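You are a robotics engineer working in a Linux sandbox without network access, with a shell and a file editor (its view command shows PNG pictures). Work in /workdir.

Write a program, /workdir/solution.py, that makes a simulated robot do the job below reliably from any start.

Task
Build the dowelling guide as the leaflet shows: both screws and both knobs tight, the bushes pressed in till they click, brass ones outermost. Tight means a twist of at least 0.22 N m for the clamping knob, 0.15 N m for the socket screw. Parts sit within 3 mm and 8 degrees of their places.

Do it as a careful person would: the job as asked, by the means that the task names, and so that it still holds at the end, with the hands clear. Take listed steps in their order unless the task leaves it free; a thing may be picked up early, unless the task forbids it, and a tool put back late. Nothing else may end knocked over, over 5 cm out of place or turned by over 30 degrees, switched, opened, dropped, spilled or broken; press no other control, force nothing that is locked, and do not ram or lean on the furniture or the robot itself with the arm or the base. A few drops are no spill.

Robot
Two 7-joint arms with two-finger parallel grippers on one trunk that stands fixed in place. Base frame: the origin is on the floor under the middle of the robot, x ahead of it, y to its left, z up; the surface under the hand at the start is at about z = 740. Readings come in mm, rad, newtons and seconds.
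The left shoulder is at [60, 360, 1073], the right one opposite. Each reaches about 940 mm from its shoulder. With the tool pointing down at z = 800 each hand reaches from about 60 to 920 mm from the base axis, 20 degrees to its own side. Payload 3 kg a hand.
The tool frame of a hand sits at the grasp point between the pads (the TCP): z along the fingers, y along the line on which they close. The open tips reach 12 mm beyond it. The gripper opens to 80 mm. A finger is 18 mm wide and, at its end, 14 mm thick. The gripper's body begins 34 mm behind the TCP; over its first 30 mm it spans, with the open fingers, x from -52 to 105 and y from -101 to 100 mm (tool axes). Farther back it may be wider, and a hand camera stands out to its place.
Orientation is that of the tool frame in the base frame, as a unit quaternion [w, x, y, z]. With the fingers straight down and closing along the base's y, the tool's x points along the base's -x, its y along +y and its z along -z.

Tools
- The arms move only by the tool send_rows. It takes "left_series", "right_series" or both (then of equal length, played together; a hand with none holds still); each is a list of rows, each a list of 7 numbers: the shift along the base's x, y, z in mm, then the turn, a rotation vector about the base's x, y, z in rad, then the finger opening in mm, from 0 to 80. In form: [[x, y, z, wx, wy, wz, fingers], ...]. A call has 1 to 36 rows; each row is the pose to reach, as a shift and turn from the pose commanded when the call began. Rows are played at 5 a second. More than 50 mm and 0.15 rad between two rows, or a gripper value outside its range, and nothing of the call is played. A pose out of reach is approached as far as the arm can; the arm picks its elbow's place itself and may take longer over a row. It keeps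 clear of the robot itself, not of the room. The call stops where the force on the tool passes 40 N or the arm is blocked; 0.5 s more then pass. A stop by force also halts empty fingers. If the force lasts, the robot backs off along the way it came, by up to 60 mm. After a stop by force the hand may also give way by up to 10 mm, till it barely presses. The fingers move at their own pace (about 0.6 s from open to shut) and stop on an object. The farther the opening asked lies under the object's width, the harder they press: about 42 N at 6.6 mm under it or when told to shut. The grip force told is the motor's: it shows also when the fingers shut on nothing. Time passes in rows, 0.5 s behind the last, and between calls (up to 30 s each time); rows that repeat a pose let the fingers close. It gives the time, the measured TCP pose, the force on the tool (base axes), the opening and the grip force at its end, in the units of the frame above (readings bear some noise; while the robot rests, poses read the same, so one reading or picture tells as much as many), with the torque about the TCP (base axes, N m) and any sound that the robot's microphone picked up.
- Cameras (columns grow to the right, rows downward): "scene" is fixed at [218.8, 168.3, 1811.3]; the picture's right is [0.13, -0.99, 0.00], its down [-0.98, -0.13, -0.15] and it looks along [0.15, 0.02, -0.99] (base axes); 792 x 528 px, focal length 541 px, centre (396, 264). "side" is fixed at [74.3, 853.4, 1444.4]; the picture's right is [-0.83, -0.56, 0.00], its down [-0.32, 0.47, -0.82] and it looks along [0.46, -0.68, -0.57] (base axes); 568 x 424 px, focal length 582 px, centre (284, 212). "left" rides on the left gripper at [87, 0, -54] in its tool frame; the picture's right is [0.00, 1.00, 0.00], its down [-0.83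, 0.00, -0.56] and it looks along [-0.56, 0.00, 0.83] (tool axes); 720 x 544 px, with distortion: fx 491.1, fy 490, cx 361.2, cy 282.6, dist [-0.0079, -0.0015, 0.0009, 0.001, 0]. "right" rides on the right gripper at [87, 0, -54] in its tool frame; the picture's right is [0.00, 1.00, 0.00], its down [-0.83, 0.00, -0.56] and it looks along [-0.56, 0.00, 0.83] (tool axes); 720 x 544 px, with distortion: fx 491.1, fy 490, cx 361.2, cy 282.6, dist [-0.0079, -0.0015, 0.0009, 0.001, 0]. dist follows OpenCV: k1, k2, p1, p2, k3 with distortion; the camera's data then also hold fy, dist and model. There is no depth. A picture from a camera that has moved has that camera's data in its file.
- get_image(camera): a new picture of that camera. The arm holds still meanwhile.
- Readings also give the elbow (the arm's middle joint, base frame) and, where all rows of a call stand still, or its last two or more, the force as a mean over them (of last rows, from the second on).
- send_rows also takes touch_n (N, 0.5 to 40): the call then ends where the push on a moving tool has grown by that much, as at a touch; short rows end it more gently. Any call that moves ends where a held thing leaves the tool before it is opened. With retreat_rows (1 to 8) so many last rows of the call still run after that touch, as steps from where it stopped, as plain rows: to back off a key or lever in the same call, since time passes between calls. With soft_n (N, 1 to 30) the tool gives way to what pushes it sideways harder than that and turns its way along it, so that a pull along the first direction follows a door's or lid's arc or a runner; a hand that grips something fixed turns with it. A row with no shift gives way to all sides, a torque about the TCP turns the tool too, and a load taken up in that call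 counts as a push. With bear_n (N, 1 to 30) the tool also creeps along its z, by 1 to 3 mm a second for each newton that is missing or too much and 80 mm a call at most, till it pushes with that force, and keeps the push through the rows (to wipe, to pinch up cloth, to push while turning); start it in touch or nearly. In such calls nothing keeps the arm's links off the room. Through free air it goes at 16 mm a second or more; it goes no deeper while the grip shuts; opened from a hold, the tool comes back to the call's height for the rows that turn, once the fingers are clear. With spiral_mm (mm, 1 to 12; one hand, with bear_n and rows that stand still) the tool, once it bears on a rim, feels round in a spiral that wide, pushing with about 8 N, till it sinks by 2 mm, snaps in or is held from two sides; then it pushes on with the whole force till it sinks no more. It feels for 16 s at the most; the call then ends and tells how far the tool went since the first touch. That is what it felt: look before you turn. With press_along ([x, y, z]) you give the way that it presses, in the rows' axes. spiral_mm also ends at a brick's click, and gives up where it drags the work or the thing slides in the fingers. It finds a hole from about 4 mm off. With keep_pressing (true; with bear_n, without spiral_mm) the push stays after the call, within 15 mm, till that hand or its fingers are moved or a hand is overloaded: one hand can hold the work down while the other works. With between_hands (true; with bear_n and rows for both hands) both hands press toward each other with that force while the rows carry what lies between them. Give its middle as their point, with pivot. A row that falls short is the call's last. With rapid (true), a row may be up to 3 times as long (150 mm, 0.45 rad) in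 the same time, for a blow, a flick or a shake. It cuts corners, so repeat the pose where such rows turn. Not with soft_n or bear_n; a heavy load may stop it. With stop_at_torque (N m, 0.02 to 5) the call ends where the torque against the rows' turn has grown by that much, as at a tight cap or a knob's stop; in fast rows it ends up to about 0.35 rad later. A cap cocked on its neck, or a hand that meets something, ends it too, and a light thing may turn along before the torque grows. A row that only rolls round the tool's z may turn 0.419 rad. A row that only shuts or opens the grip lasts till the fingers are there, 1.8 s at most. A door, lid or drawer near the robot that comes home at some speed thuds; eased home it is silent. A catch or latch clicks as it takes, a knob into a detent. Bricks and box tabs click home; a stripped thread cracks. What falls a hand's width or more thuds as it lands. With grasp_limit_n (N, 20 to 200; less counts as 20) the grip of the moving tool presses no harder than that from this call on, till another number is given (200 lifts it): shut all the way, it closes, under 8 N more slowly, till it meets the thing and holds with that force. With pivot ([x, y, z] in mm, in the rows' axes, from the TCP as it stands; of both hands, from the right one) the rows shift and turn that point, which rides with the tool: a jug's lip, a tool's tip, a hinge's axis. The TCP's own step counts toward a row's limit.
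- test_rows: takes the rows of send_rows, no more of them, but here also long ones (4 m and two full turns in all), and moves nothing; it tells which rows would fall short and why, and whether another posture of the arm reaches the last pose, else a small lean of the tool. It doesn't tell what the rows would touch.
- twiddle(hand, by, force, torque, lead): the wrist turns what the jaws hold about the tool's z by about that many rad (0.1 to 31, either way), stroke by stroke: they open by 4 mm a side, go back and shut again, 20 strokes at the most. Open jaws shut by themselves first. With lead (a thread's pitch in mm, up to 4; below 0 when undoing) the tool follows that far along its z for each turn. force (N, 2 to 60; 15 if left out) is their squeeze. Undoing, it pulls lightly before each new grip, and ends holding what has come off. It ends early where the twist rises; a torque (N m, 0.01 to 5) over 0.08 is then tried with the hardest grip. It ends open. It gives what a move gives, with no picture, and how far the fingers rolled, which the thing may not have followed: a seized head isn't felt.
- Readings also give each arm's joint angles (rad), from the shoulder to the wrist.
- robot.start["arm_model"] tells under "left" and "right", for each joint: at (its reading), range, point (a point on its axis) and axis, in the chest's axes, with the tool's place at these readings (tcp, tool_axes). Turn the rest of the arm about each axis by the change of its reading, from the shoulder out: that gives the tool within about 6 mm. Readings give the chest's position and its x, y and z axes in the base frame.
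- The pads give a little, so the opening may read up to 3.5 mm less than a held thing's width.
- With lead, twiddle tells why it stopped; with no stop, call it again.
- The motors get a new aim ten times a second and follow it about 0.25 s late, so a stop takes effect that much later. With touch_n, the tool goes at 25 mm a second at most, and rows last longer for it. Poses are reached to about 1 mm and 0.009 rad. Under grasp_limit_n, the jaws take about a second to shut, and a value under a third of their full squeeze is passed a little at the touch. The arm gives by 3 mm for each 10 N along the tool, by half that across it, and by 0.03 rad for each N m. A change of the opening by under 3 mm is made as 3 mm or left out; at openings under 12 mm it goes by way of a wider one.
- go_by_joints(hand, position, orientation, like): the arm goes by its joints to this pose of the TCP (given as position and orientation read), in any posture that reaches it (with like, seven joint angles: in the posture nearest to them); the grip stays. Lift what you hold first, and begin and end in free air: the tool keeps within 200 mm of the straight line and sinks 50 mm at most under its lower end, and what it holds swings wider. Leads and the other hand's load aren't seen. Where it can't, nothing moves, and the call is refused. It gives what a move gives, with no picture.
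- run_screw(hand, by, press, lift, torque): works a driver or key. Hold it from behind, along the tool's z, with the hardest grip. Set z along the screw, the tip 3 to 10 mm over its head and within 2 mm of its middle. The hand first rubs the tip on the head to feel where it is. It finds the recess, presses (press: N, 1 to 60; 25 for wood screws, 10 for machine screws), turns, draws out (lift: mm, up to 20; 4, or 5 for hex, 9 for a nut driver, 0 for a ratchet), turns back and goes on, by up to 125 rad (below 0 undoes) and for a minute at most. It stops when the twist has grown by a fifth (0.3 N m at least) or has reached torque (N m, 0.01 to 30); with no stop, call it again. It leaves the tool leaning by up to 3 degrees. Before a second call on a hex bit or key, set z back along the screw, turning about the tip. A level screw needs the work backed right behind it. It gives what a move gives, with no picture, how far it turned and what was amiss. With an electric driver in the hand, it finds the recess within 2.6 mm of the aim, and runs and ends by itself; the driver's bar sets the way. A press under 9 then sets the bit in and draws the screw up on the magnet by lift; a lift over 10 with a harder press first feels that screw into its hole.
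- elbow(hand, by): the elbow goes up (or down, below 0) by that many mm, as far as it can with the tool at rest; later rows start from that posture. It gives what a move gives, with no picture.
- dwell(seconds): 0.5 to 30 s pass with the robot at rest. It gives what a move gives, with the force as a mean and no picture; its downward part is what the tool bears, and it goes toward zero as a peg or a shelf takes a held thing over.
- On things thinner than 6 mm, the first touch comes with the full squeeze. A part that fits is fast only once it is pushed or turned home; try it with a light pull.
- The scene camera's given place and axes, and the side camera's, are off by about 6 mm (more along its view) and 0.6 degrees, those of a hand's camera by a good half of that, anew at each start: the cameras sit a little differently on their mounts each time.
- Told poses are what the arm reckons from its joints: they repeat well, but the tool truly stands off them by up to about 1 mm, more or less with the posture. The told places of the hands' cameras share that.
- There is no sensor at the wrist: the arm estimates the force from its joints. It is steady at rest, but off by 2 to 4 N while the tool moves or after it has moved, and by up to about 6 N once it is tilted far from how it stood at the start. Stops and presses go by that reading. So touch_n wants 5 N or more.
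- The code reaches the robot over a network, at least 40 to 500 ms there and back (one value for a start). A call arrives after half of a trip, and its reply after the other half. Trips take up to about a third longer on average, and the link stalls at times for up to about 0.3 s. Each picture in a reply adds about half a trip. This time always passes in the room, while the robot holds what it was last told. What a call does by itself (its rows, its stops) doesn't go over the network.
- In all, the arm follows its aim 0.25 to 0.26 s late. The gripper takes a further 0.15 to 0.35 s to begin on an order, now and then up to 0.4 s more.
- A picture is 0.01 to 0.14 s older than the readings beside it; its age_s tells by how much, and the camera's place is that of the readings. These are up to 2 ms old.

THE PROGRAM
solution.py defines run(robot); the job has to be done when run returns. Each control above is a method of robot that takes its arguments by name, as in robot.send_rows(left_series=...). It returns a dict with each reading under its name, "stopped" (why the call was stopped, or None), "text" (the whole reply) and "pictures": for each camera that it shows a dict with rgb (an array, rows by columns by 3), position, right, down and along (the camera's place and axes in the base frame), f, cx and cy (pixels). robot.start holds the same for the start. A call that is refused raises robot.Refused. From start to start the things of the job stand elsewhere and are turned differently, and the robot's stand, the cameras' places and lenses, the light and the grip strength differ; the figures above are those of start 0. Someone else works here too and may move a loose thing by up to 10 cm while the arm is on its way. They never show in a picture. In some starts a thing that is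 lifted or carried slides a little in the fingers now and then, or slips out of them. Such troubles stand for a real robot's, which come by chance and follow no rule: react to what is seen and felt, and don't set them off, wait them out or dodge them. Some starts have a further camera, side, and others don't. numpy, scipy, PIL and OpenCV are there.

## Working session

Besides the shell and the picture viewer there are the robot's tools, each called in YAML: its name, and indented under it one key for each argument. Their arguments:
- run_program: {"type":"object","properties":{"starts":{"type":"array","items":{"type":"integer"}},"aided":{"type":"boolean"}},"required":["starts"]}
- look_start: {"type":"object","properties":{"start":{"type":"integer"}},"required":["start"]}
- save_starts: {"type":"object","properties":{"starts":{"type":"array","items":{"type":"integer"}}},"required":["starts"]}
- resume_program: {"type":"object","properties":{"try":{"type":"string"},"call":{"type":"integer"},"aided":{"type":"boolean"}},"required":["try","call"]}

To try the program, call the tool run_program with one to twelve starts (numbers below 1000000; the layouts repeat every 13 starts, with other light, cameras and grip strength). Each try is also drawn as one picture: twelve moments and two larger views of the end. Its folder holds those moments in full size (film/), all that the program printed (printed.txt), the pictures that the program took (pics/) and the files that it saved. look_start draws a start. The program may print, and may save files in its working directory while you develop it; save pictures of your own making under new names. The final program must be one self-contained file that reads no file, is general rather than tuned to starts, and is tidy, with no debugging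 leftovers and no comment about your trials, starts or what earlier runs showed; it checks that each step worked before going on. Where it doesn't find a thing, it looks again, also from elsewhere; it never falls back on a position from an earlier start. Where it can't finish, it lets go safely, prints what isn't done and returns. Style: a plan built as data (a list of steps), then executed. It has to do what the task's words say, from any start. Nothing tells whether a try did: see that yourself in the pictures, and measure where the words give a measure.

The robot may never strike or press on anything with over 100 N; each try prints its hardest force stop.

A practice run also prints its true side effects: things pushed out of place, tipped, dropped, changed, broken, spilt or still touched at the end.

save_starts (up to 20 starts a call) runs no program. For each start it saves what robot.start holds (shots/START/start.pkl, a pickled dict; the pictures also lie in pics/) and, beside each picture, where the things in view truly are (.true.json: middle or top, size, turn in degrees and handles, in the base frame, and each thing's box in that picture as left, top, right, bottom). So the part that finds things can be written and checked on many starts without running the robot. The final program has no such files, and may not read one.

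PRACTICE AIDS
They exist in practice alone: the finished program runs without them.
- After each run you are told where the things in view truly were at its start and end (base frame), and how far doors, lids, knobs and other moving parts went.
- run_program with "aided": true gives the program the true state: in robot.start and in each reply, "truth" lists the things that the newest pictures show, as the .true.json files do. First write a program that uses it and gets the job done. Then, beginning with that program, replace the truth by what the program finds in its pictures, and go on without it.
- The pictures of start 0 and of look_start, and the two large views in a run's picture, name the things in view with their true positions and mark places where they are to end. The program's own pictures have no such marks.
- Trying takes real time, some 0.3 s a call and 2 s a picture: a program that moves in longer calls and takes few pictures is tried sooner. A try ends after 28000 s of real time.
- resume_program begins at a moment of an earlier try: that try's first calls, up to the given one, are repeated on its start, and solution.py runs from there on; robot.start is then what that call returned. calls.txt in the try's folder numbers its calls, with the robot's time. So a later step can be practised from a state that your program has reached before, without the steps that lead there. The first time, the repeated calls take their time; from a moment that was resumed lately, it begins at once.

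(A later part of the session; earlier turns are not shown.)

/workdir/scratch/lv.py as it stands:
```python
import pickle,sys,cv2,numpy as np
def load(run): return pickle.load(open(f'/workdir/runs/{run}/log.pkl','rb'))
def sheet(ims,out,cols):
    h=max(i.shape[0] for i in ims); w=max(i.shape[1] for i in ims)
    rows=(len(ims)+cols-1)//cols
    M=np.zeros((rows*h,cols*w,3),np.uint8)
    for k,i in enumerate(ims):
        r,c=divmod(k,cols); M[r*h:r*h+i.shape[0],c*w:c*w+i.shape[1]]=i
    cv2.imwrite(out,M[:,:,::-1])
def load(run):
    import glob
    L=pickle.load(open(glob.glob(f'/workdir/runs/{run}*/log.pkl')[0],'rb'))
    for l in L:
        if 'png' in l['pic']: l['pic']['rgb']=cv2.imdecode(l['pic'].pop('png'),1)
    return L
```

View /workdir/scratch/o.png

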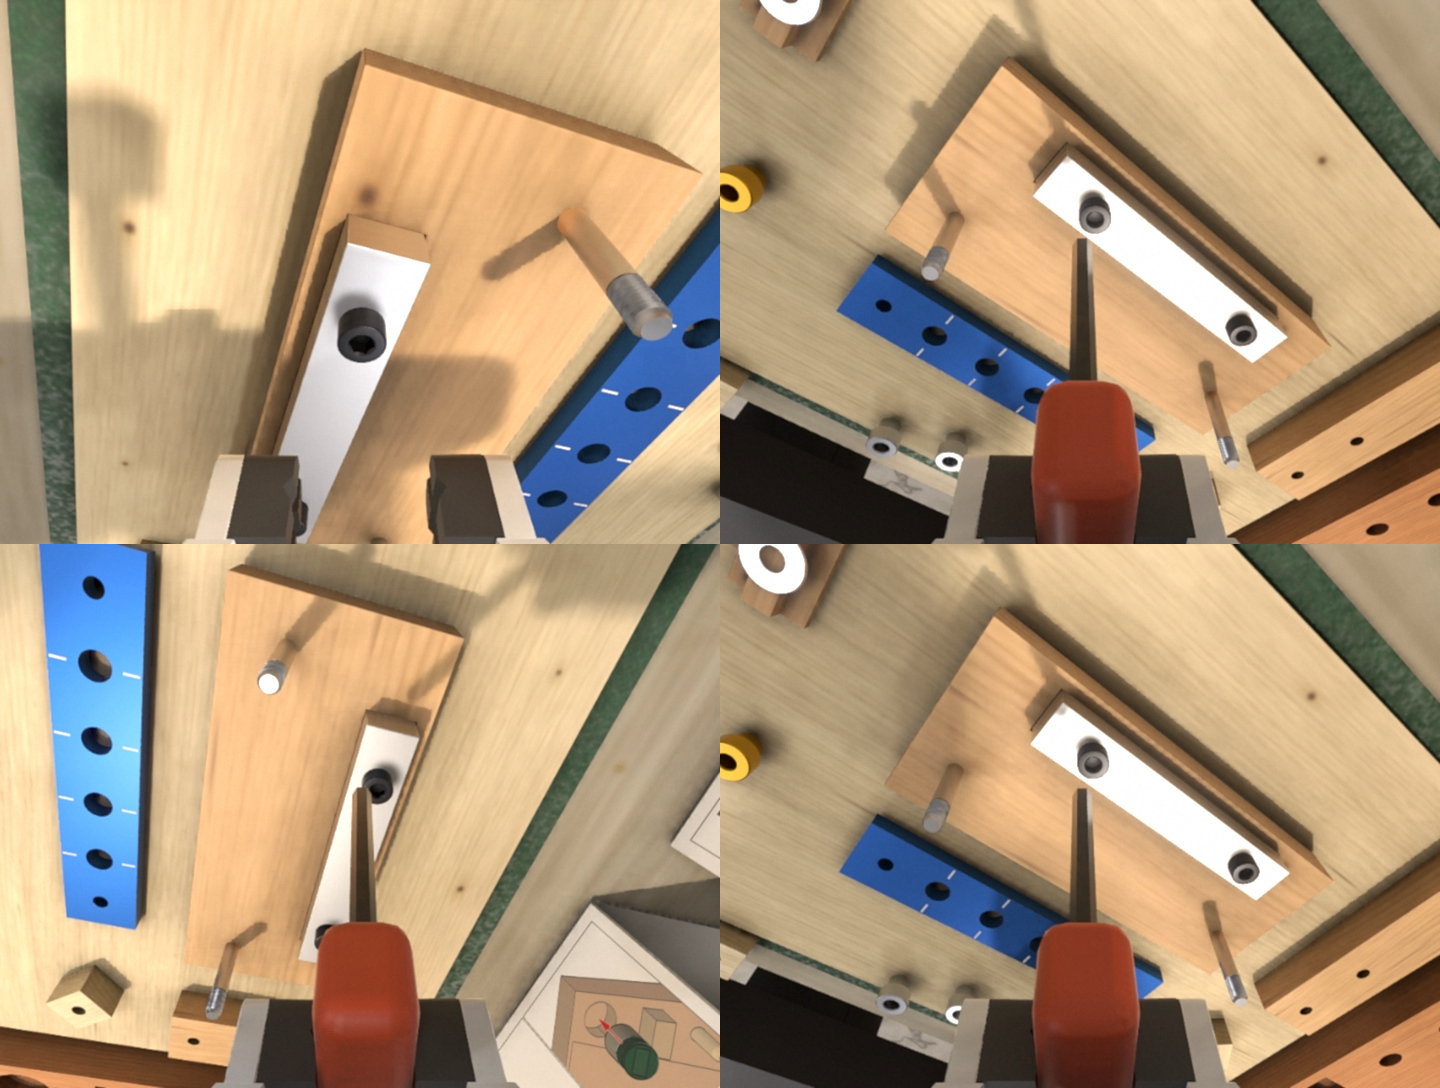

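```bash
cd /workdir; grep -n "stop bar" runs/041_start149/trace.txt | cut -c1-200 | head -60
```

```text
65:      stop bar [624.7 -34.4 761. ] yaw 0.1 tilt 0.0 err[-0.3  0.6 -0. ] yaw -90.0 tilt 0
79:STEP 1 lay the stop bar in the recess call 57 t 70.5 real 111
84:refit True stop bar [624.9 -35.  761. ] yaw -0.0 tilt 0.0 err[-0.1 -0.  -0. ] yaw -90.0 tilt 0 moved [ 0.2 -0.7 -0. ] [1.23] cpu 0.0
90:refit_load stop bar [624.  -34.5 810.8] yaw -0.3 tilt 0.4 err[-0.  -0.5 -0.2] yaw -90.0 tilt 0 grasp [-0.1  0.   9.1] rot 0.0  [1.07] cpu 0.0
95:refit_load stop bar [558.4 -35.5 861.5] yaw 0.3 tilt 0.4 err[ 0.4 -0.5 -0.5] yaw -90.0 tilt 1 grasp [0.1 0.2 9.2] rot 0.1  [0.93] cpu 0.0
99:refit_load stop bar [559.3 -34.7 792.5] yaw 0.1 tilt 0.2 err[-0.7  0.3 -0.5] yaw -90.0 tilt 0 grasp [0.1 0.1 9. ] rot 0.1  [1.25] cpu 0.0
107:refit True stop bar [559.6 -34.9 784. ] yaw -0.1 tilt 0.0 err[-0.4  0.1 -0. ] yaw -90.0 tilt 0 moved [ 0.3 -0.1  0. ] [1.28] cpu 0.0
154:refit True stop bar [559.3 -34.8 784. ] yaw -0.2 tilt 0.0 err[-0.7  0.2 -0. ] yaw -90.0 tilt 0 moved [-0.   0.2 -0. ] [1.17] cpu 0.0
159:refit True stop bar [559.5 -34.7 784. ] yaw -0.3 tilt 0.0 err[-0.5  0.3 -0. ] yaw -90.0 tilt 0 moved [ 0.   0.2 -0. ] [1.12] cpu 0.0
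167:refit True stop bar [556.6 -32.8 784. ] yaw 1.3 tilt 0.0 err[-0.4  0.2 -0. ] yaw -89.0 tilt 0 moved [-2.9  1.9 -0. ] [0.32, 0.87] cpu 0.1
174:refit True stop bar [557.4 -32.  784. ] yaw 1.4 tilt 0.0 err[ 0.4  1.  -0. ] yaw -89.0 tilt 0 moved [-0.  0. -0.] [1.2] cpu 0.0
212:refit True stop bar [557.4 -31.9 784. ] yaw 1.0 tilt 0.0 err[ 0.4  0.1 -0. ] yaw -89.0 tilt 0 moved [ 0.  -0.3 -0. ] [1.06] cpu 0.0
302:      stop bar [556.5 -31.4 784. ] yaw 1.0 tilt 0.0 err[-0.5  0.6 -0. ] yaw -89.0 tilt 0
386:refit True stop bar [556.3 -32.1 784. ] yaw 1.1 tilt 0.0 err[-0.7 -0.1 -0. ] yaw -89.0 tilt 0 moved [ 0.  -0.1 -0. ] [1.38] cpu 0.0
391:refit True stop bar [556.7 -32.5 784. ] yaw 1.1 tilt 0.0 err[-0.3 -0.5 -0. ] yaw -89.0 tilt 0 moved [ 0.   0.1 -0. ] [1.32] cpu 0.0
400:refit True stop bar [557.  -33.2 784. ] yaw 0.8 tilt 0.0 err[-0.  -1.2 -0. ] yaw -89.0 tilt 0 moved [ 0.  -0.1 -0. ] [1.35] cpu 0.0
407:refit True stop bar [558.  -32.4 784. ] yaw 0.9 tilt 0.0 err[ 1.  -0.4 -0. ] yaw -89.0 tilt 0 moved [1.1 0.8 0. ] [0.92] cpu 0.0
445:refit True stop bar [557.5 -31.5 784. ] yaw 1.9 tilt 0.0 err[-0.5  2.5 -0. ] yaw -89.0 tilt 0 moved [0. 0. 0.] [1.18] cpu 0.0
465:refit True stop bar [556.6 -31.1 784. ] yaw 2.5 tilt 0.0 err[-1.4  2.9 -0. ] yaw -89.0 tilt 0 moved [0. 0. 0.] [1.0] cpu 0.0
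470:refit True stop bar [556.5 -31.  784. ] yaw 2.6 tilt 0.0 err[-1.5  3.  -0. ] yaw -89.0 tilt 0 moved [0. 0. 0.] [0.84] cpu 0.0
476:refit True stop bar [556.9 -30.8 784. ] yaw 2.5 tilt 0.0 err[-1.1  3.2 -0. ] yaw -89.0 tilt 0 moved [0. 0. 0.] [1.06] cpu 0.0
533:      stop bar [556.9 -30.8 784. ] yaw 2.5 tilt 0.0 err[-1.1  3.2 -0. ] yaw -89.0 tilt 0
564:refit True stop bar [556.9 -31.5 784. ] yaw 2.5 tilt 0.0 err[-1.1  2.5 -0. ] yaw -89.0 tilt 0 moved [0. 0. 0.] [1.09] cpu 0.0
569:refit True stop bar [556.6 -30.9 784. ] yaw 2.6 tilt 0.0 err[-1.4  3.1 -0. ] yaw -89.0 tilt 0 moved [0. 0. 0.] [0.87] cpu 0.0
575:refit True stop bar [558.9 -31.1 784. ] yaw 1.7 tilt 0.0 err[-1.1  2.9 -0. ] yaw -90.0 tilt 0 moved [0. 0. 0.] [1.02] cpu 0.0
583:refit True stop bar [557.8 -31.9 784. ] yaw 1.6 tilt 0.0 err[-2.2  2.1 -0. ] yaw -90.0 tilt 0 moved [0. 0. 0.] [0.92] cpu 0.0
588:refit True stop bar [558.8 -31.9 784. ] yaw 1.8 tilt 0.0 err[-1.2  2.1 -0. ] yaw -90.0 tilt 0 moved [0. 0. 0.] [0.84] cpu 0.0
594:refit True stop bar [558.9 -31.4 784. ] yaw 1.7 tilt 0.0 err[-1.1  2.6 -0. ] yaw -90.0 tilt 0 moved [0. 0. 0.] [1.0] cpu 0.0
652:      stop bar [558.6 -31.6 784. ] yaw 1.6 tilt 0.0 err[-1.4  2.4 -0. ] yaw -90.0 tilt 0
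683:refit True stop bar [558.6 -31.4 784. ] yaw 1.8 tilt 0.0 err[-1.4  2.6 -0. ] yaw -90.0 tilt 0 moved [0. 0. 0.] [0.83] cpu 0.0
688:refit True stop bar [558.9 -31.3 784. ] yaw 1.8 tilt 0.0 err[-1.1  2.7 -0. ] yaw -90.0 tilt 0 moved [0. 0. 0.] [0.87] cpu 0.0
694:refit True stop bar [559.  -31.4 784. ] yaw 1.9 tilt 0.0 err[-1.   2.6 -0. ] yaw -90.0 tilt 0 moved [0. 0. 0.] [0.75, 0.74] cpu 0.1
751:      stop bar [559.  -31.4 784. ] yaw 1.9 tilt 0.0 err[-1.   2.6 -0. ] yaw -90.0 tilt 0
782:refit True stop bar [559.  -31.6 784. ] yaw 1.7 tilt 0.0 err[-1.   2.4 -0. ] yaw -90.0 tilt 0 moved [0. 0. 0.] [0.85] cpu 0.0
787:refit True stop bar [559.  -31.4 784. ] yaw 1.8 tilt 0.0 err[-1.   2.6 -0. ] yaw -90.0 tilt 0 moved [0. 0. 0.] [0.85] cpu 0.0
793:refit True stop bar [559.4 -31.5 784. ] yaw 1.7 tilt 0.0 err[-1.6  2.5 -0. ] yaw -90.0 tilt 0 moved [0. 0. 0.] [0.81] cpu 0.0
850:      stop bar [559.1 -31.1 784. ] yaw 1.8 tilt 0.0 err[-1.9  2.9 -0. ] yaw -90.0 tilt 0
891:refit True stop bar [559.1 -31.2 784. ] yaw 1.7 tilt 0.0 err[-1.9  2.8 -0. ] yaw -90.0 tilt 0 moved [0. 0. 0.] [0.86] cpu 0.0
896:refit True stop bar [559.  -31.3 784. ] yaw 1.7 tilt 0.0 err[-2.   2.7 -0. ] yaw -90.0 tilt 0 moved [0. 0. 0.] [0.79, 0.79] cpu 0.1
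902:refit True stop bar [559.1 -31.  784. ] yaw 1.7 tilt 0.0 err[-1.9  3.  -0. ] yaw -90.0 tilt 0 moved [0. 0. 0.] [1.04] cpu 0.0
958:      stop bar [559.1 -31.  784. ] yaw 1.7 tilt 0.0 err[-1.9  3.  -0. ] yaw -90.0 tilt 0
989:refit True stop bar [559.4 -31.3 784. ] yaw 1.7 tilt 0.0 err[-1.6  2.7 -0. ] yaw -90.0 tilt 0 moved [0. 0. 0.] [0.92] cpu 0.0
994:refit True stop bar [559.4 -31.2 784. ] yaw 1.8 tilt 0.0 err[-1.6  2.8 -0. ] yaw -90.0 tilt 0 moved [0. 0. 0.] [0.76, 0.76] cpu 0.1
1000:refit True stop bar [559.2 -31.2 784. ] yaw 1.5 tilt 0.0 err[-1.8  2.8 -0. ] yaw -90.0 tilt 0 moved [0. 0. 0.] [0.81] cpu 0.0
1008:refit True stop bar [559.6 -31.1 784. ] yaw 1.7 tilt 0.0 err[-1.4  2.9 -0. ] yaw -90.0 tilt 0 moved [0. 0. 0.] [0.97] cpu 0.0
1013:refit True stop bar [559.7 -30.9 784. ] yaw 1.8 tilt 0.0 err[-1.3  3.1 -0. ] yaw -90.0 tilt 0 moved [0. 0. 0.] [0.89] cpu 0.0
1019:refit True stop bar [560.  -31.3 784. ] yaw 1.9 tilt 0.0 err[-1.   2.7 -0. ] yaw -90.0 tilt 0 moved [0. 0. 0.] [0.9] cpu 0.0
1075:      stop bar [559.6 -30.8 784. ] yaw 1.6 tilt 0.0 err[-1.4  3.2 -0. ] yaw -90.0 tilt 0
1106:refit True stop bar [559.8 -30.8 784. ] yaw 1.7 tilt 0.0 err[-1.2  3.2 -0. ] yaw -90.0 tilt 0 moved [0. 0. 0.] [0.98] cpu 0.0
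1111:refit True stop bar [559.7 -30.6 784. ] yaw 1.7 tilt 0.0 err[-1.3  3.4 -0. ] yaw -90.0 tilt 0 moved [0. 0. 0.] [0.86] cpu 0.0
1117:refit True stop bar [560.  -30.5 784. ] yaw 1.6 tilt 0.0 err[-1.   3.5 -0. ] yaw -90.0 tilt 0 moved [0. 0. 0.] [0.96] cpu 0.0
1125:refit True stop bar [559.8 -31.  784. ] yaw 1.6 tilt 0.0 err[-1.2  3.  -0. ] yaw -90.0 tilt 0 moved [0. 0. 0.] [0.97] cpu 0.0
1130:refit True stop bar [560.1 -30.7 784. ] yaw 1.7 tilt 0.0 err[-0.9  3.3 -0. ] yaw -90.0 tilt 0 moved [0. 0. 0.] [0.9] cpu 0.0
1136:refit True stop bar [560.  -30.4 784. ] yaw 1.6 tilt 0.0 err[-1.   2.6 -0. ] yaw -90.0 tilt 0 moved [0. 0. 0.] [0.92] cpu 0.0
1193:      stop bar [560.  -30.4 784. ] yaw 1.6 tilt 0.0 err[-1.   2.6 -0. ] yaw -90.0 tilt 0
1224:refit True stop bar [560.3 -31.  784. ] yaw 1.7 tilt 0.0 err[-0.7  2.  -0. ] yaw -90.0 tilt 0 moved [0. 0. 0.] [0.98] cpu 0.0
1229:refit True stop bar [560.1 -30.5 784. ] yaw 1.6 tilt 0.0 err[-0.9  2.5 -0. ] yaw -90.0 tilt 0 moved [0. 0. 0.] [0.87] cpu 0.0
1235:refit True stop bar [560.3 -30.5 784. ] yaw 1.5 tilt 0.0 err[-1.7  2.5 -0. ] yaw -90.0 tilt 0 moved [0. 0. 0.] [0.9] cpu 0.0
```

```bash
cd /workdir; sed -n 1,101p runs/041_start153/trace.txt | grep -v "^   #" | cut -c1-170 | head -40; grep -n "knob" runs/041_start153/trace.txt | cut -c1-150 | head -30; ls runs/041_start153 runs/041_start153/film
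```

```text
STEP 0 find the base and the parts call 0 t 0.0 real 0
calibrate [(array([ 2.6, -0.2,  0.7]), array([ 0.2,  0.3, -0.2]), array([-0.9,  0.4, -0. ]), [0.0, 0.17]), (array([-3.6,  2.5, -4.4]), array([-0.4,  0.1, -0. ]), array([ 
inspect False washer rest [526.1 -77.1 785. ] yaw -89.8 tilt 0.0  moved [0. 0. 0.] [0.29, 0.29, 0.28, 0.29, 0.29, 0.28] cpu 1.6
inspect False washer rest [ 595.9 -167.   781. ] yaw -90.1 tilt 0.0  moved [0. 0. 0.] [0.31, 0.31, 0.24, 0.31, 0.31, 0.24] cpu 1.5
inspect False washer rest [526.3 126.5 785. ] yaw -90.5 tilt 0.0  moved [0. 0. 0.] [0.47, 0.47, 0.39, 0.47, 0.47, 0.39] cpu 1.6
survey 
      work board [490.   15.2 746. ] yaw -179.9 tilt 0.0 
      base [530.9  15.2 788. ] yaw 0.1 tilt 0.0 
      stand [ 566.1 -174.7  763. ] yaw -90.0 tilt 0.0 
      guide plate [431.8  15.1 757. ] yaw -180.0 tilt 0.0 
      stop bar [701.5 -56.3 749. ] yaw 177.2 tilt 0.0 
      hex key [ 632.  -174.9  808.8] yaw -179.9 tilt 0.3 
      knob [366.9 115.  765. ] yaw 19.1 tilt 0.0 
      knob [306.2   1.9 756. ] yaw 42.1 tilt 0.0 
      brass bush [290.  252.2 749.9] yaw 179.9 tilt 180.0 
      steel bush [ 416.7 -119.9  761.9] yaw 0.3 tilt 0.0 
      steel bush [ 371.6 -117.8  761.9] yaw -1.9 tilt 0.0 
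      socket screw [ 489.3 -210.2  756.5] yaw 141.8 tilt 81.2 
      socket screw [ 534.1 -222.2  756.5] yaw -28.7 tilt 81.3 
      spacer [479.7 173.1 763. ] yaw 88.3 tilt 0.0 
      spacer [ 391.9 -188.8  763. ] yaw 24.1 tilt 0.0 
      brass bush [688.7  43.1 748.6] yaw 28.4 tilt 73.1 
      washer [541.9 200.3 765.7] yaw -149.5 tilt 12.6 
      washer [598.1 200.4 765.9] yaw -171.2 tilt 5.7   [0.47, 0.47, 0.39, 0.47, 0.47, 0.39] cpu 36.4
STEP 1 lay the stop bar in the recess call 88 t 164.5 real 223
89:      knob [366.9 115.  765. ] yaw 19.1 tilt 0.0 
90:      knob [306.2   1.9 756. ] yaw 42.1 tilt 0.0 
187:      knob [366.9 115.  765. ] yaw 19.1 tilt 0.0 err[-0.1 -0.  -0. ] yaw 139.0 tilt 0
188:      knob [306.2   1.9 756. ] yaw 42.1 tilt 0.0 err[ 0.2 -0.1  0. ] yaw 43.0 tilt 0
312:      knob [366.9 115.  765. ] yaw 19.1 tilt 0.0 err[-0.1 -0.  -0. ] yaw 139.0 tilt 0
313:      knob [306.2   1.9 756. ] yaw 42.1 tilt 0.0 err[ 0.2 -0.1  0. ] yaw 43.0 tilt 0
406:      knob [366.9 115.  765. ] yaw 19.1 tilt 0.0 err[-0.1 -0.  -0. ] yaw 139.0 tilt 0
407:      knob [306.2   1.9 756. ] yaw 42.1 tilt 0.0 err[ 0.2 -0.1  0. ] yaw 43.0 tilt 0
632:      knob [366.9 115.  765. ] yaw 19.1 tilt 0.0 err[-0.1 -0.  -0. ] yaw 139.0 tilt 0
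633:      knob [306.2   1.9 756. ] yaw 42.1 tilt 0.0 err[ 0.2 -0.1  0. ] yaw 43.0 tilt 0
719:      knob [366.9 115.  765. ] yaw 19.1 tilt 0.0 err[-0.1 -0.  -0. ] yaw 139.0 tilt 0
720:      knob [306.2   1.9 756. ] yaw 42.1 tilt 0.0 err[ 0.2 -0.1  0. ] yaw 43.0 tilt 0
816:      knob [366.9 115.  765. ] yaw 19.1 tilt 0.0 err[-0.1 -0.  -0. ] yaw 139.0 tilt 0
817:      knob [306.2   1.9 756. ] yaw 42.1 tilt 0.0 err[ 0.2 -0.1  0. ] yaw 43.0 tilt 0
935:      knob [355.6 126.7 765. ] yaw 13.3 tilt 0.0 err[-0.4 -0.3 -0. ] yaw 134.0 tilt 0
1020:inspect False knob [350.6 346.9 759.6] yaw -118.9 tilt 87.1 err[ -5.4 219.9  -5.4] yaw 134.0 tilt 0 moved [0. 0. 0.] [0.1, 0.14, 0.15, 0.21, 0.24
1031:      knob [355.6 126.7 765. ] yaw 13.3 tilt 0.0 err[-0.4 -0.3 -0. ] yaw 134.0 tilt 0
1117:inspect False knob [ 272.  -166.8  759.5] yaw 97.2 tilt 95.5 err[ -84.  -293.8   -5.5] yaw 134.0 tilt 0 moved [0. 0. 0.] [0.14, 0.14, 0.13, 0.13,
1124:inspect False knob [282.1 -91.2 762.5] yaw 133.6 tilt 105.6 err[ -73.9 -218.2   -2.5] yaw 134.0 tilt 0 moved [0. 0. 0.] [0.1, 0.1, 0.12, 0.08, 0.
1135:      knob [355.6 126.7 765. ] yaw 13.3 tilt 0.0 err[-0.4 -0.3 -0. ] yaw 134.0 tilt 0
1222:inspect False knob [351.6 342.9 760.3] yaw -112.5 tilt 93.4 err[ -4.4 215.9  -4.7] yaw 134.0 tilt 0 moved [0. 0. 0.] [0.17, 0.13, 0.2, 0.24, 0.21
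1229:inspect False knob [ 184.8 -148.7  759.2] yaw -156.4 tilt 63.9 err[-171.2 -275.7   -5.8] yaw 134.0 tilt 0 moved [0. 0. 0.] [0.1, 0.09, 0.06, 0.13
1240:      knob [355.6 126.7 765. ] yaw 13.3 tilt 0.0 err[-0.4 -0.3 -0. ] yaw 134.0 tilt 0
1327:inspect False knob [270.9  78.6 758.1] yaw 104.6 tilt 102.0 err[-85.1 -48.4  -6.9] yaw 134.0 tilt 0 moved [0. 0. 0.] [0.18, 0.15, 0.19, 0.22, 0.2
1334:inspect False knob [274.3 108.2 759.1] yaw -139.2 tilt 89.9 err[-81.7 -18.8  -5.9] yaw 134.0 tilt 0 moved [0. 0. 0.] [0.22, 0.2, 0.17, 0.08, 0.07
1345:      knob [355.6 126.7 765. ] yaw 13.3 tilt 0.0 err[-0.4 -0.3 -0. ] yaw 134.0 tilt 0
1432:inspect False knob [269.3 -84.7 759.4] yaw 94.1 tilt 93.9 err[ -86.7 -211.7   -5.6] yaw 134.0 tilt 0 moved [0. 0. 0.] [0.08, 0.09, 0.09, 0.05, 0.
1443:      knob [355.6 126.7 765. ] yaw 13.3 tilt 0.0 err[-0.4 -0.3 -0. ] yaw 134.0 tilt 0
1470:PRINT Not done: set a socket screw in the bar; run a socket screw in; tighten a socket screw; tighten a socket screw; put the hex key back in its
runs/041_start153:
calls.txt
film
film.png
log.pkl
pics
printed.txt
solution.py
state1.pkl
state2.pkl
state3.pkl
state4.pkl
state5.pkl
state6.pkl
trace.txt

runs/041_start153/film:
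00_0s.png
01_53s.png
02_147s.png
03_249s.png
04_382s.png
05_627s.png
06_963s.png
07_1192s.png
08_1466s.png
09_1805s.png
10_2345s.png
11_2751s.png
```

View /workdir/runs/041_start153/film.png

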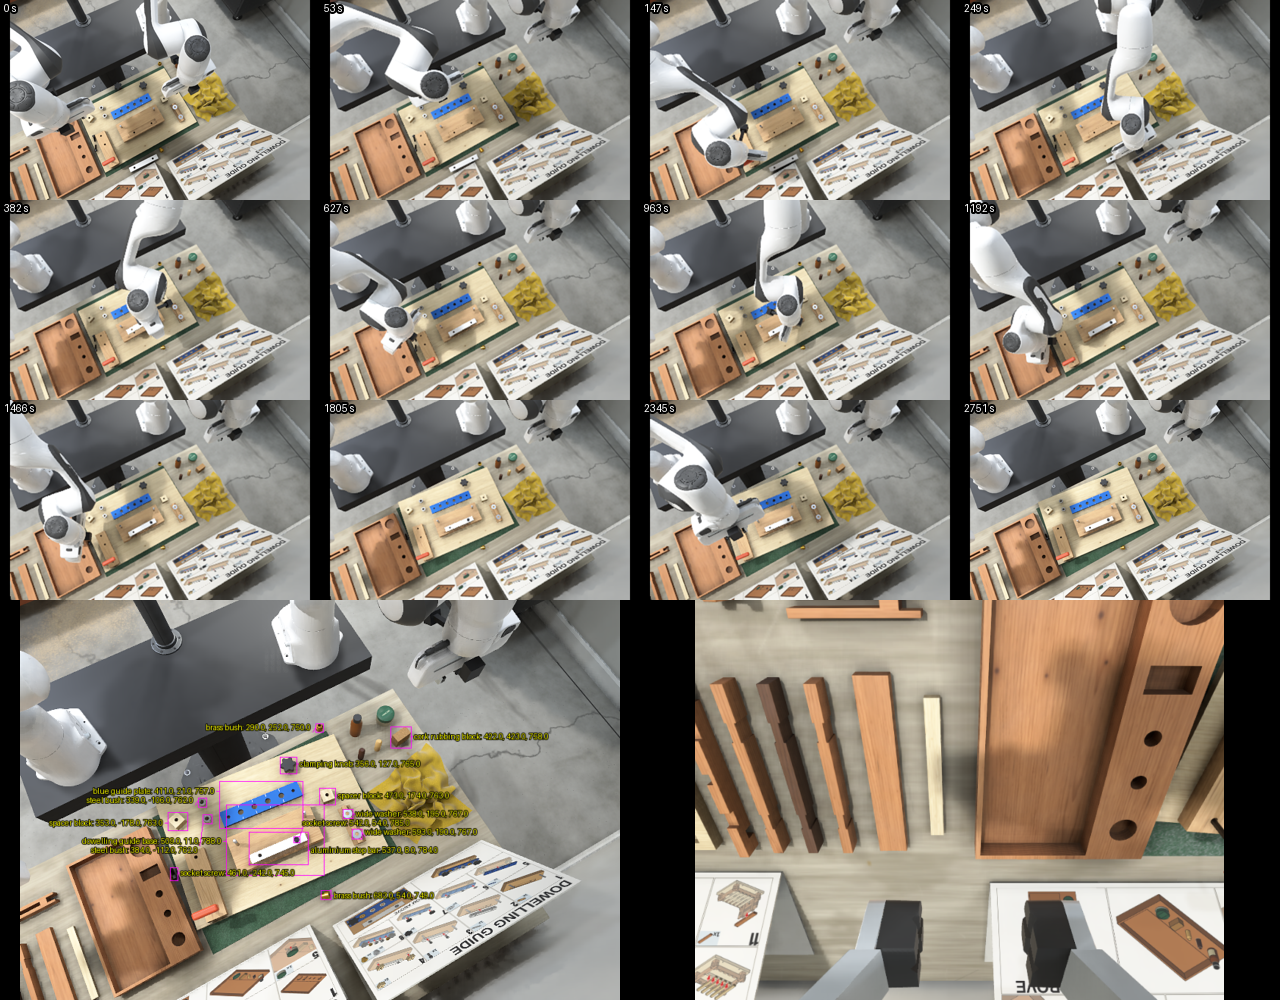

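```bash
cd /workdir; for r in 229,250 325,345 419,450 556,568 645,668 829,852; do sed -n ${r}p runs/041_start153/trace.txt | grep -v "pic \|test" | cut -c1-215; echo ---; done; grep -n "^      socket screw\|^      work board\|^      stand" runs/041_start153/trace.txt | cut -c1-130 | head -32
```

```text
plan_pick cost 111.4 right p[ 487.3 -214.6  771.6] lean 23 yaw 83 held[ 4.5 15.2 16. ] psi 90 w 32 o 52 moved [0. 0. 0.]  cpu 8.1
plan_pick cost 147.3 right p[ 535.4 -222.7  771.8] lean 30 yaw -105 held[-0.2 15.4 16. ] psi 90 w 32 o 45 moved [0. 0. 0.]  cpu 3.5
   #200 410.2 send l 15  p[440.8, 470.3, 1040.3] F[-1.2, -0.3, 0.8] T-0.12 w34.7 
   #202 415.9 send r 23  p[484.3, -208.8, 869.9] F[1.1, -0.7, 0.3] T-0.05 w30.1 
   #205 420.5 send r 15  p[489.8, -206.1, 869.3] F[1.6, -1.3, 0.0] T-0.06 w30.1 
   #208 424.9 send r 15  p[492.7, -212.5, 869.2] F[0.6, -1.1, -1.2] T0.0 w30.1 
inspect True socket screw [ 489.6 -210.5  757.2] yaw -101.0 tilt 82.4 err[ 0.6 -0.5  0.2] yaw -75.0 tilt 82 moved [ 0.3 -0.3  0.6] [1.05] cpu 0.6
plan_pick cost 111.6 right p[ 487.3 -214.9  772.2] lean 24 yaw 83 held[ 4.5 15.2 16. ] psi 90 w 32 o 52 moved [0. 0. 0.]  cpu 5.7
plan_pick cost 147.3 right p[ 535.4 -222.7  771.8] lean 30 yaw -105 held[-0.2 15.4 16. ] psi 90 w 32 o 45 moved [0. 0. 0.]  cpu 3.6
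plan_drag left [ 473.6 -211.4  777. ] lean 0 shift [-13.9   8.    0. ] moved [0. 0. 0.]  cpu 13.5
   #211 451.1 send r 9  p[438.0, -469.9, 1040.2] F[1.1, -1.2, -1.5] T-0.05 w30.1 
   #212 456.0 go_b r 0  p[439.0, -469.8, 1039.7] F[1.7, -2.6, -0.5] T-0.03 w30.1 
   #214 461.5 send l 22  p[474.8, -211.2, 836.6] F[-0.6, -0.8, 1.8] T0.06 w0.0 
   #215 463.1 send l 4  p[474.2, -212.1, 817.4] F[0.1, 0.5, 2.3] T0.01 w0.0 
   #216 466.4 send l 13 {'touch_n': 6} p[474.1, -212.4, 778.3] F[0.8, -2.5, 2.9] T0.0 w0.0 ["stopped in row 13 (left hand): the force on the tool changed by as much as was asked; the commanded pose now lies on the r
   #217 467.7 send l 3 {'touch_n': 6} p[473.8, -212.7, 778.3] F[0.5, -2.4, 2.4] T-0.02 w0.0 ["stopped in row 3 (left hand): the force on the tool changed by as much as was asked; the commanded pose now lies on the r
   #218 469.9 send l 7 {'touch_n': 25} p[459.6, -206.3, 777.8] F[0.6, -3.7, 5.0] T0.04 w0.0 
   #219 472.0 send l 7  p[459.9, -204.3, 815.8] F[0.2, -1.8, 0.7] T0.01 w0.0 
   #220 473.2 send l 2  p[459.7, -206.4, 817.4] F[0.2, -0.6, 0.1] T0.02 w0.0 
---
plan_pick cost 106.2 right p[ 490.4 -210.8  771. ] lean 15 yaw 85 held[ 4.1 13.5 16. ] psi 90 w 32 o 44 moved [0. 0. 0.]  cpu 3.8
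plan_pick cost 144.5 right p[ 535.4 -223.   770.5] lean 23 yaw -106 held[-0.5 14.2 16. ] psi 90 w 32 o 45 moved [0. 0. 0.]  cpu 3.0
   #285 600.4 send r 27  p[485.8, -205.8, 871.0] F[1.6, -1.4, -1.8] T0.06 w30.1 
   #288 604.9 send r 15  p[491.9, -201.5, 869.7] F[0.5, -1.7, 0.3] T0.01 w30.1 
   #291 609.4 send r 15  p[493.6, -208.9, 870.6] F[1.4, -2.6, -1.6] T0.08 w30.1 
inspect True socket screw [ 491.2 -206.3  756.8] yaw -95.3 tilt 82.0 err[ 0.2 -0.3 -0.2] yaw 23.0 tilt 82 moved [ 0.1  0.3 -0.7] [1.06] cpu 0.4
plan_pick cost 106.9 left p[ 468.3 -205.2  766.8] lean 7 yaw -181 held[-1.7  6.5 40.1] psi 75 w 13 o 26 moved [0. 0. 0.]  cpu 4.5
plan_pick cost 144.5 right p[ 535.4 -223.   770.5] lean 23 yaw -106 held[-0.5 14.2 16. ] psi 90 w 32 o 45 moved [0. 0. 0.]  cpu 3.1
plan_drag right [ 478.3 -217.5  779.8] lean 12 shift [54.2 -9.6  0. ] moved [0. 0. 0.]  cpu 4.5
   #294 623.5 send r 2  p[493.7, -209.2, 876.5] F[0.9, -1.7, -0.9] T0.05 w30.1 
   #295 627.5 send r 16  p[477.1, -217.6, 839.7] F[0.9, -0.9, 1.5] T0.14 w0.0 
   #296 629.0 send r 4  p[477.9, -216.6, 819.5] F[1.1, -2.4, -1.0] T0.04 w0.0 
   #297 632.2 send r 12 {'touch_n': 6} p[477.1, -216.5, 779.6] F[1.5, -2.1, -0.2] T-0.04 w0.0 ["stopped in row 12 (right hand): the force on the tool changed by as much as was asked; the commanded pose now lies on t
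   #298 633.5 send r 2 {'touch_n': 6} p[476.7, -216.2, 779.1] F[1.9, -2.1, 0.3] T-0.09 w0.0 ["stopped in row 2 (right hand): the force on the tool changed by as much as was asked; the commanded pose now lies on the 
   #299 637.7 send r 17 {'touch_n': 25} p[530.8, -224.6, 779.1] F[-3.3, -0.1, 5.3] T-0.02 w0.0 
   #300 639.9 send r 7  p[530.7, -225.5, 816.3] F[-0.1, -1.4, 0.3] T-0.18 w0.0 
   #301 641.1 send r 2  p[531.4, -225.1, 819.4] F[0.6, -1.6, 0.0] T-0.05 w0.0 
   #303 645.1 send r 11  p[439.9, -468.7, 1039.8] F[0.8, -0.1, 0.3] T-0.03 w0.0 
---
plan_pick cost 107.3 right p[ 545.4 -224.5  767.3] lean 15 yaw 86 held[10.6 10.6 16. ] psi 90 w 32 o 48 moved [0. 0. 0.]  cpu 3.3
plan_pick NONE moved [0. 0. 0.]  cpu 2.6
   #366 757.6 send r 28  p[541.4, -212.7, 869.6] F[1.0, -1.7, -0.1] T0.08 w29.9 
   #369 762.1 send r 15  p[547.0, -210.1, 869.7] F[1.9, -2.1, 0.8] T-0.07 w29.9 
   #372 766.6 send r 15  p[549.1, -216.1, 870.0] F[0.3, -2.3, -0.6] T-0.08 w29.9 
inspect True socket screw [ 546.4 -214.   756.9] yaw -92.4 tilt 82.4 err[ 0.4  0.  -0.1] yaw 60.0 tilt 82 moved [ 0.1 -0.   0.2] [1.01] cpu 0.4
plan_pick cost 104.7 right p[ 545.7 -220.9  767.3] lean 22 yaw -96 held[ 7.  10.4 16. ] psi 90 w 32 o 48 moved [0. 0. 0.]  cpu 3.5
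plan_pick NONE moved [0. 0. 0.]  cpu 2.5
   #375 777.8 send r 18  p[543.4, -235.7, 805.0] F[1.1, -1.4, -1.2] T0.17 w47.9 
refit True socket screw [ 546.7 -214.6  756.9] yaw -93.6 tilt 82.7 err[ 0.7 -0.6 -0.1] yaw 60.0 tilt 82 moved [ 0.3 -0.6  0. ] [0.82] cpu 0.0
   #377 779.6 send r 3  p[543.7, -233.2, 795.8] F[-0.4, -2.4, -0.6] T0.12 w47.9 
   #378 782.0 send r 8 {'touch_n': 7} p[544.5, -220.4, 766.7] F[1.1, -1.4, -0.7] T0.16 w47.9 ["stopped in row 8 (right hand): the force on the tool changed by as much as was asked; the commanded pose now lies on the
   #379 783.4 send r 2 {'touch_n': 7} p[544.9, -220.2, 766.7] F[0.6, -0.8, -1.0] T0.12 w47.9 ["stopped in row 2 (right hand): the force on the tool changed by as much as was asked; the commanded pose now lies on the
   #380 784.5 send r 1  p[545.0, -220.2, 766.7] F[0.7, -0.9, -1.0] T0.13 w47.9 
   #381 785.8 send r 1  p[544.9, -220.4, 767.6] F[0.5, -1.6, 2.2] T0.15 w31.1 
   #382 788.0 send r 7  p[545.0, -220.2, 817.2] F[0.4, -0.8, -1.5] T-0.05 w31.1 
refit_load socket screw [ 546.7 -214.2  806. ] yaw -96.5 tilt 90.2 err[ 0.7 -0.2 -1. ] yaw 65.0 tilt 84 grasp [ 1.7 -0.  12.9] rot 90.0  [0.82] cpu 0.0
plan_put NONE   cpu 0.0
plan_pick cost 45.0 right p[386.1 185.1 765.3] lean 1 yaw 0 held[ 0.   8.1 13.1] psi 83 w 8 o 20 moved [0. 0. 0.]  cpu 10.3
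   #385 807.3 send r 36  p[387.6, 186.9, 805.4] F[1.0, 0.1, 0.4] T0.15 w31.1 
   #386 808.5 send r 2  p[387.5, 187.7, 793.0] F[1.3, -1.5, -1.5] T0.12 w31.1 
   #387 810.6 send r 7 {'touch_n': 7} p[387.8, 187.2, 769.1] F[1.7, -1.3, -0.4] T0.11 w31.3 ["stopped in row 7 (right hand): the force on the tool changed by as much as was asked; the commanded pose now lies on the 
   #388 811.8 send r 2 {'touch_n': 7} p[388.1, 187.4, 768.6] F[1.2, -2.5, 4.7] T0.13 w31.3 
   #389 813.4 send r 1  p[387.9, 187.4, 768.3] F[1.4, -1.3, -0.1] T0.12 w44.2 
   #390 815.2 send r 5  p[387.5, 187.6, 810.3] F[0.4, -1.0, -2.3] T-0.17 w44.2 
   #391 816.4 send r 2  p[388.1, 187.1, 813.5] F[0.6, -1.2, -1.7] T-0.18 w44.2 
set_aside    cpu 10.4
---
plan_pick NONE moved [0. 0. 0.]  cpu 2.5
   #481 1015.3 send l 13  p[441.0, 469.7, 1039.8] F[-0.1, -1.1, 0.4] T0.0 w25.3 
   #483 1021.1 send r 24  p[529.3, -237.2, 859.2] F[0.9, -1.6, -0.3] T0.12 w29.9 
   #486 1023.1 send r 2  p[529.5, -237.3, 868.0] F[2.2, -0.3, -0.5] T-0.08 w29.9 
   #487 1027.1 send r 16  p[536.3, -234.6, 858.8] F[1.8, -0.4, -0.7] T0.02 w29.9 
   #490 1029.0 send r 2  p[536.3, -234.5, 867.8] F[0.8, 0.5, -2.2] T-0.11 w29.9 
   #491 1033.0 send r 16  p[536.9, -241.0, 858.9] F[1.5, -1.5, -0.4] T0.07 w29.9 
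inspect True socket screw [ 535.  -238.9  744.9] yaw -30.6 tilt 86.3 err[-0.   0.1 -1.1] yaw -99.0 tilt 89 moved [ 0.2 -0.2 -1. ] [0.87, 0.64, 0.57, 0.87, 0.64, 0.66] cpu 1.6
plan_pick NONE moved [0. 0. 0.]  cpu 2.6
plan_drag () moved [0. 0. 0.]  cpu 0.5
---
plan_pick NONE moved [0. 0. 0.]  cpu 2.7
   #558 1151.6 send r 26  p[529.7, -237.3, 857.5] F[1.1, -1.7, 0.0] T0.19 w29.9 
   #561 1153.5 send r 2  p[530.0, -236.7, 868.1] F[0.9, -2.1, -0.1] T-0.1 w29.9 
   #562 1157.5 send r 16  p[536.4, -235.2, 857.3] F[1.1, -0.7, -0.1] T0.15 w29.9 
   #565 1159.4 send r 2  p[536.8, -235.2, 867.5] F[1.9, -0.7, -1.0] T-0.09 w29.9 
   #566 1163.4 send r 16  p[537.0, -241.0, 858.7] F[1.0, -2.2, 0.3] T-0.01 w29.9 
inspect True socket screw [ 535.  -238.8  745.7] yaw -30.6 tilt 89.0 err[ 0.   0.2 -0.3] yaw -99.0 tilt 89 moved [0.1 0.1 0.8] [0.84, 0.62, 0.58, 0.86, 0.66, 0.53] cpu 1.6
plan_pick NONE moved [0. 0. 0.]  cpu 2.8
plan_drag right [ 540.5 -230.3  766.8] lean 12 shift [-48.   0.   0.] moved [0. 0. 0.]  cpu 8.1
   #569 1177.5 send r 2  p[536.9, -240.9, 876.3] F[0.6, -0.2, -0.2] T-0.13 w29.9 
   #570 1182.4 send r 21  p[539.4, -229.5, 826.9] F[0.9, -1.7, 0.1] T0.16 w0.0 
   #571 1184.0 send r 4  p[540.1, -230.3, 806.5] F[0.0, -1.3, 0.1] T0.07 w0.0 
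   #572 1187.2 send r 12 {'touch_n': 6} p[539.9, -229.5, 767.2] F[1.8, 0.0, 2.3] T0.06 w0.0 ["stopped in row 12 (right hand): the force on the tool changed by as much as was asked; the commanded pose now lies on the
   #573 1188.5 send r 3 {'touch_n': 6} p[540.0, -229.5, 767.2] F[1.3, -0.1, 1.5] T0.02 w0.0 ["stopped in row 2 (right hand): the force on the tool changed by as much as was asked; the commanded pose now lies on the 
   #574 1192.2 send r 15 {'touch_n': 25} p[492.4, -229.9, 766.7] F[1.6, -0.8, 3.2] T-0.03 w0.0 
   #575 1194.4 send r 7  p[491.4, -229.5, 803.8] F[-0.2, -0.9, -1.0] T-0.13 w0.0 
   #576 1195.5 send r 2  p[492.4, -230.3, 807.2] F[-0.4, -0.9, -0.4] T-0.17 w0.0 
   #578 1199.4 send r 14  p[439.0, -469.6, 1040.2] F[0.9, -1.0, 0.5] T-0.12 w0.0 
   #579 1202.9 send l 13  p[440.8, 469.8, 1039.9] F[0.5, 0.1, 1.8] T-0.04 w30.4 
   #581 1204.7 send l 3  p[440.8, 469.4, 1040.1] F[-1.1, 0.4, 1.1] T0.0 w30.4 
---
plan_pick NONE moved [0. 0. 0.]  cpu 2.8
   #720 1460.3 send r 27  p[484.5, -238.6, 858.2] F[-0.2, -0.7, -1.0] T0.11 w29.9 
   #723 1462.2 send r 2  p[484.5, -238.6, 867.9] F[-0.8, 0.0, 0.3] T-0.13 w29.9 
   #724 1466.2 send r 16  p[490.0, -236.7, 858.6] F[0.5, -1.6, -0.4] T0.12 w29.9 
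   #727 1468.1 send r 2  p[490.2, -236.8, 867.5] F[0.3, -1.2, -0.7] T-0.18 w29.9 
   #728 1472.0 send r 16  p[491.0, -243.5, 858.7] F[0.3, -0.1, 0.2] T0.04 w29.9 
inspect True socket screw [ 488.9 -240.8  745.1] yaw 83.7 tilt 80.8 err[-0.1 -0.8  0.1] yaw -70.0 tilt 82 moved [-0.1  0.1 -0.1] [0.61, 0.83, 0.48, 0.6, 0.57, 0.56] cpu 1.5
plan_pick NONE moved [0. 0. 0.]  cpu 2.7
plan_drag right [ 508.5 -231.3  768.8] lean 12 shift [-98.5  17.4   0. ] moved [0. 0. 0.]  cpu 5.6
   #731 1483.5 send r 2  p[491.3, -243.4, 875.3] F[0.3, -0.2, -0.6] T-0.19 w29.9 
   #732 1486.2 send r 10  p[507.8, -230.4, 829.5] F[0.7, -0.8, 0.6] T0.11 w0.0 
   #733 1487.8 send r 4  p[507.5, -231.0, 808.3] F[0.5, -1.2, -0.4] T0.14 w0.0 
   #734 1491.2 send r 12 {'touch_n': 6} p[508.5, -231.1, 767.4] F[1.3, -2.2, 1.4] T0.07 w0.0 ["stopped in row 12 (right hand): the force on the tool changed by as much as was asked; the commanded pose now lies on th
   #735 1492.4 send r 2 {'touch_n': 6} p[508.5, -231.2, 766.7] F[2.7, -2.3, 5.4] T0.17 w0.0 
   #736 1498.8 send r 28 {'touch_n': 25} p[412.7, -217.2, 766.1] F[12.6, -8.7, 13.8] T0.19 w0.0 ['heard: thud']
   #737 1501.0 send r 7  p[408.5, -213.8, 801.2] F[0.3, -1.6, -0.9] T-0.13 w0.0 
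   #738 1502.2 send r 2  p[413.2, -216.9, 806.5] F[0.2, -1.0, -1.9] T-0.1 w0.0 
   #740 1506.1 send r 14  p[438.9, -470.1, 1039.8] F[0.2, -1.2, 0.2] T-0.03 w0.0 
   #741 1510.9 go_b r 0  p[439.5, -469.2, 1040.1] F[1.2, -1.4, 0.6] T-0.12 w0.0 
   #742 1514.2 send l 13  p[441.0, 469.7, 1040.2] F[1.0, 0.5, 0.6] T-0.01 w30.4 
---
83:      work board [490.   15.2 746. ] yaw -179.9 tilt 0.0 
85:      stand [ 566.1 -174.7  763. ] yaw -90.0 tilt 0.0 
94:      socket screw [ 489.3 -210.2  756.5] yaw 141.8 tilt 81.2 
95:      socket screw [ 534.1 -222.2  756.5] yaw -28.7 tilt 81.3 
182:      work board [490.   15.2 746. ] yaw -179.9 tilt 0.0 
184:      stand [ 566.1 -174.7  763. ] yaw -90.0 tilt 0.0 
192:      socket screw [ 489.3 -210.2  756.5] yaw 141.8 tilt 81.2 err[ 0.3 -0.2 -0.5] yaw -75.0 tilt 82
193:      socket screw [ 534.1 -222.2  756.5] yaw -28.7 tilt 81.3 err[ 0.1 -0.2 -0.5] yaw -137.0 tilt 82
307:      work board [490.   15.2 746. ] yaw -179.9 tilt 0.0 
309:      stand [ 566.1 -174.7  763. ] yaw -90.0 tilt 0.0 err[ 0.1  0.3 -0. ] yaw 0.0 tilt 0
316:      socket screw [ 491.1 -206.7  757.5] yaw -97.0 tilt 83.5 err[ 0.1 -0.7  0.5] yaw 23.0 tilt 82
317:      socket screw [ 534.1 -222.2  756.5] yaw 68.8 tilt 81.3 err[ 0.1 -0.2 -0.5] yaw -137.0 tilt 82
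401:      work board [490.   15.2 746. ] yaw -179.9 tilt 0.0 
403:      stand [ 566.1 -174.7  763. ] yaw -90.0 tilt 0.0 
417:      socket screw [ 546.3 -214.   756.7] yaw 172.5 tilt 82.5 err[ 0.3  0.  -0.3] yaw 60.0 tilt 82
418:      socket screw [ 534.8 -238.7  745.8] yaw -72.8 tilt 88.7 err[-0.2  0.3 -0.2] yaw -99.0 tilt 89  [0.26, 0.26, 0.24, 0.26, 
627:      work board [490.   15.2 746. ] yaw -179.9 tilt 0.0 err[-0.   0.2 -1. ] yaw -90.0 tilt 0
629:      stand [ 566.1 -174.7  763. ] yaw -90.0 tilt 0.0 
643:      socket screw [559.1  60.2 784.9] yaw -68.2 tilt 0.0 err[ 0.1  0.2 -0.1] yaw 121.0 tilt 0
644:      socket screw [ 535.  -238.9  744.9] yaw 78.2 tilt 86.3 err[-0.   0.1 -1.1] yaw -99.0 tilt 89  [0.19, 0.19, 0.17, 0.19, 0
714:      work board [490.   15.2 746. ] yaw -179.9 tilt 0.0 
716:      stand [ 566.1 -174.7  763. ] yaw -90.0 tilt 0.0 
730:      socket screw [559.1  60.2 784.9] yaw -68.2 tilt 0.0 err[ 0.1  0.2 -0.1] yaw 121.0 tilt 0
731:      socket screw [ 488.8 -239.8  744.9] yaw 0.6 tilt 77.6 err[-0.2  0.2 -0.1] yaw -70.0 tilt 82  [0.28, 0.28, 0.32, 0.28, 0.
811:      work board [490.   15.2 746. ] yaw -179.9 tilt 0.0 
813:      stand [ 566.1 -174.7  763. ] yaw -90.0 tilt 0.0 err[ 0.1  0.3 -0. ] yaw 0.0 tilt 0
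826:      socket screw [559.1  60.2 784.9] yaw -68.2 tilt 0.0 err[ 0.1  0.2 -0.1] yaw 121.0 tilt 0
827:      socket screw [ 489.  -240.9  745.2] yaw 84.1 tilt 80.5 err[-0.  -0.9  0.2] yaw -70.0 tilt 82
929:      socket screw [541.5  54.7 784.9] yaw -73.5 tilt 0.0 err[-0.5  0.7 -0.1] yaw 115.0 tilt 0
930:      work board [468.4  16.3 746. ] yaw -5.2 tilt 0.0 
932:      stand [ 527.2 -179.7  763. ] yaw -95.6 tilt 0.0 
942:      socket screw [ 460.8 -242.7  744.9] yaw -2.3 tilt 80.9 err[-0.2 -0.7 -0.1] yaw -84.0 tilt 82  [0.81, 0.53, 0.58, 0.8, 0.
```

```bash
cd /workdir; grep -n "pic .* inspect" runs/041_start153/trace.txt | sed -n 10,40p | tr '\n' ';'; sed -n 40,80p scratch/v2.py
```

```text
106:   #94 pic 37 right inspect;109:   #98 pic 38 right inspect;112:   #102 pic 39 right inspect;160:   #152 pic 56 right inspect;162:   #155 pic 57 right inspect;164:   #158 pic 58 right inspect;167:   #161 pic 59 right inspect;169:   #164 pic 60 right inspect;171:   #167 pic 61 right inspect;175:   #172 pic 62 left inspect;177:   #175 pic 63 left inspect;179:   #178 pic 64 left inspect;233:   #203 pic 70 right inspect;235:   #206 pic 71 right inspect;237:   #209 pic 72 right inspect;286:   #259 pic 89 right inspect;288:   #262 pic 90 right inspect;290:   #265 pic 91 right inspect;293:   #268 pic 92 right inspect;295:   #271 pic 93 right inspect;297:   #274 pic 94 right inspect;300:   #277 pic 95 right inspect;302:   #280 pic 96 right inspect;304:   #283 pic 97 right inspect;328:   #286 pic 98 right inspect;330:   #289 pic 99 right inspect;332:   #292 pic 100 right inspect;380:   #340 pic 117 right inspect;382:   #343 pic 118 right inspect;384:   #346 pic 119 right inspect;387:   #349 pic 120 right inspect;def say(th,T=()): return f"{th.kind.name:13s} {th.middle.round(1)} yaw {th.pose.yaw:.1f}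 tilt {th.pose.tilt:.1f} {err(th,T)}"
def mkcell(run,k):
    S=pickle.load(open(f'{rundir(run)}/state{k}.pkl','rb')); st=pickle.load(open('/workdir/shots/0/start.pkl','rb'))
    cell=Cell(NS(start=st)); cell.world=mkworld(S['world'],S['clutter']); cell.centre=S['centre']; return cell
def save(name,ims,cols=4,size=None):
    h=max(i.shape[0] for i in ims); w=max(i.shape[1] for i in ims); rows=-(-len(ims)//cols)
    out=np.zeros((rows*h,cols*w,3),np.uint8)
    for k,i in enumerate(ims): out[k//cols*h:k//cols*h+i.shape[0],k%cols*w:k%cols*w+i.shape[1]]=i
    if size: out=cv2.resize(out,None,fx=size/out.shape[1],fy=size/out.shape[1],interpolation=cv2.INTER_AREA)
    cv2.imwrite(f'/workdir/scratch/{name}.png',out[...,::-1])
def relimg(h):
    im=cv2.applyColorMap(np.clip((h-740)*3,0,255).astype(np.uint8),cv2.COLORMAP_TURBO)[...,::-1]
    return im[100:800,100:1200][::-1,::-1]
def pairsof(run,k):
    L=load(run); V=[mkview(l) for l in L if l['tag']=='photograph'][16*k:16*k+16]
    return L,list(zip(V[::2],V[1::2]))
```

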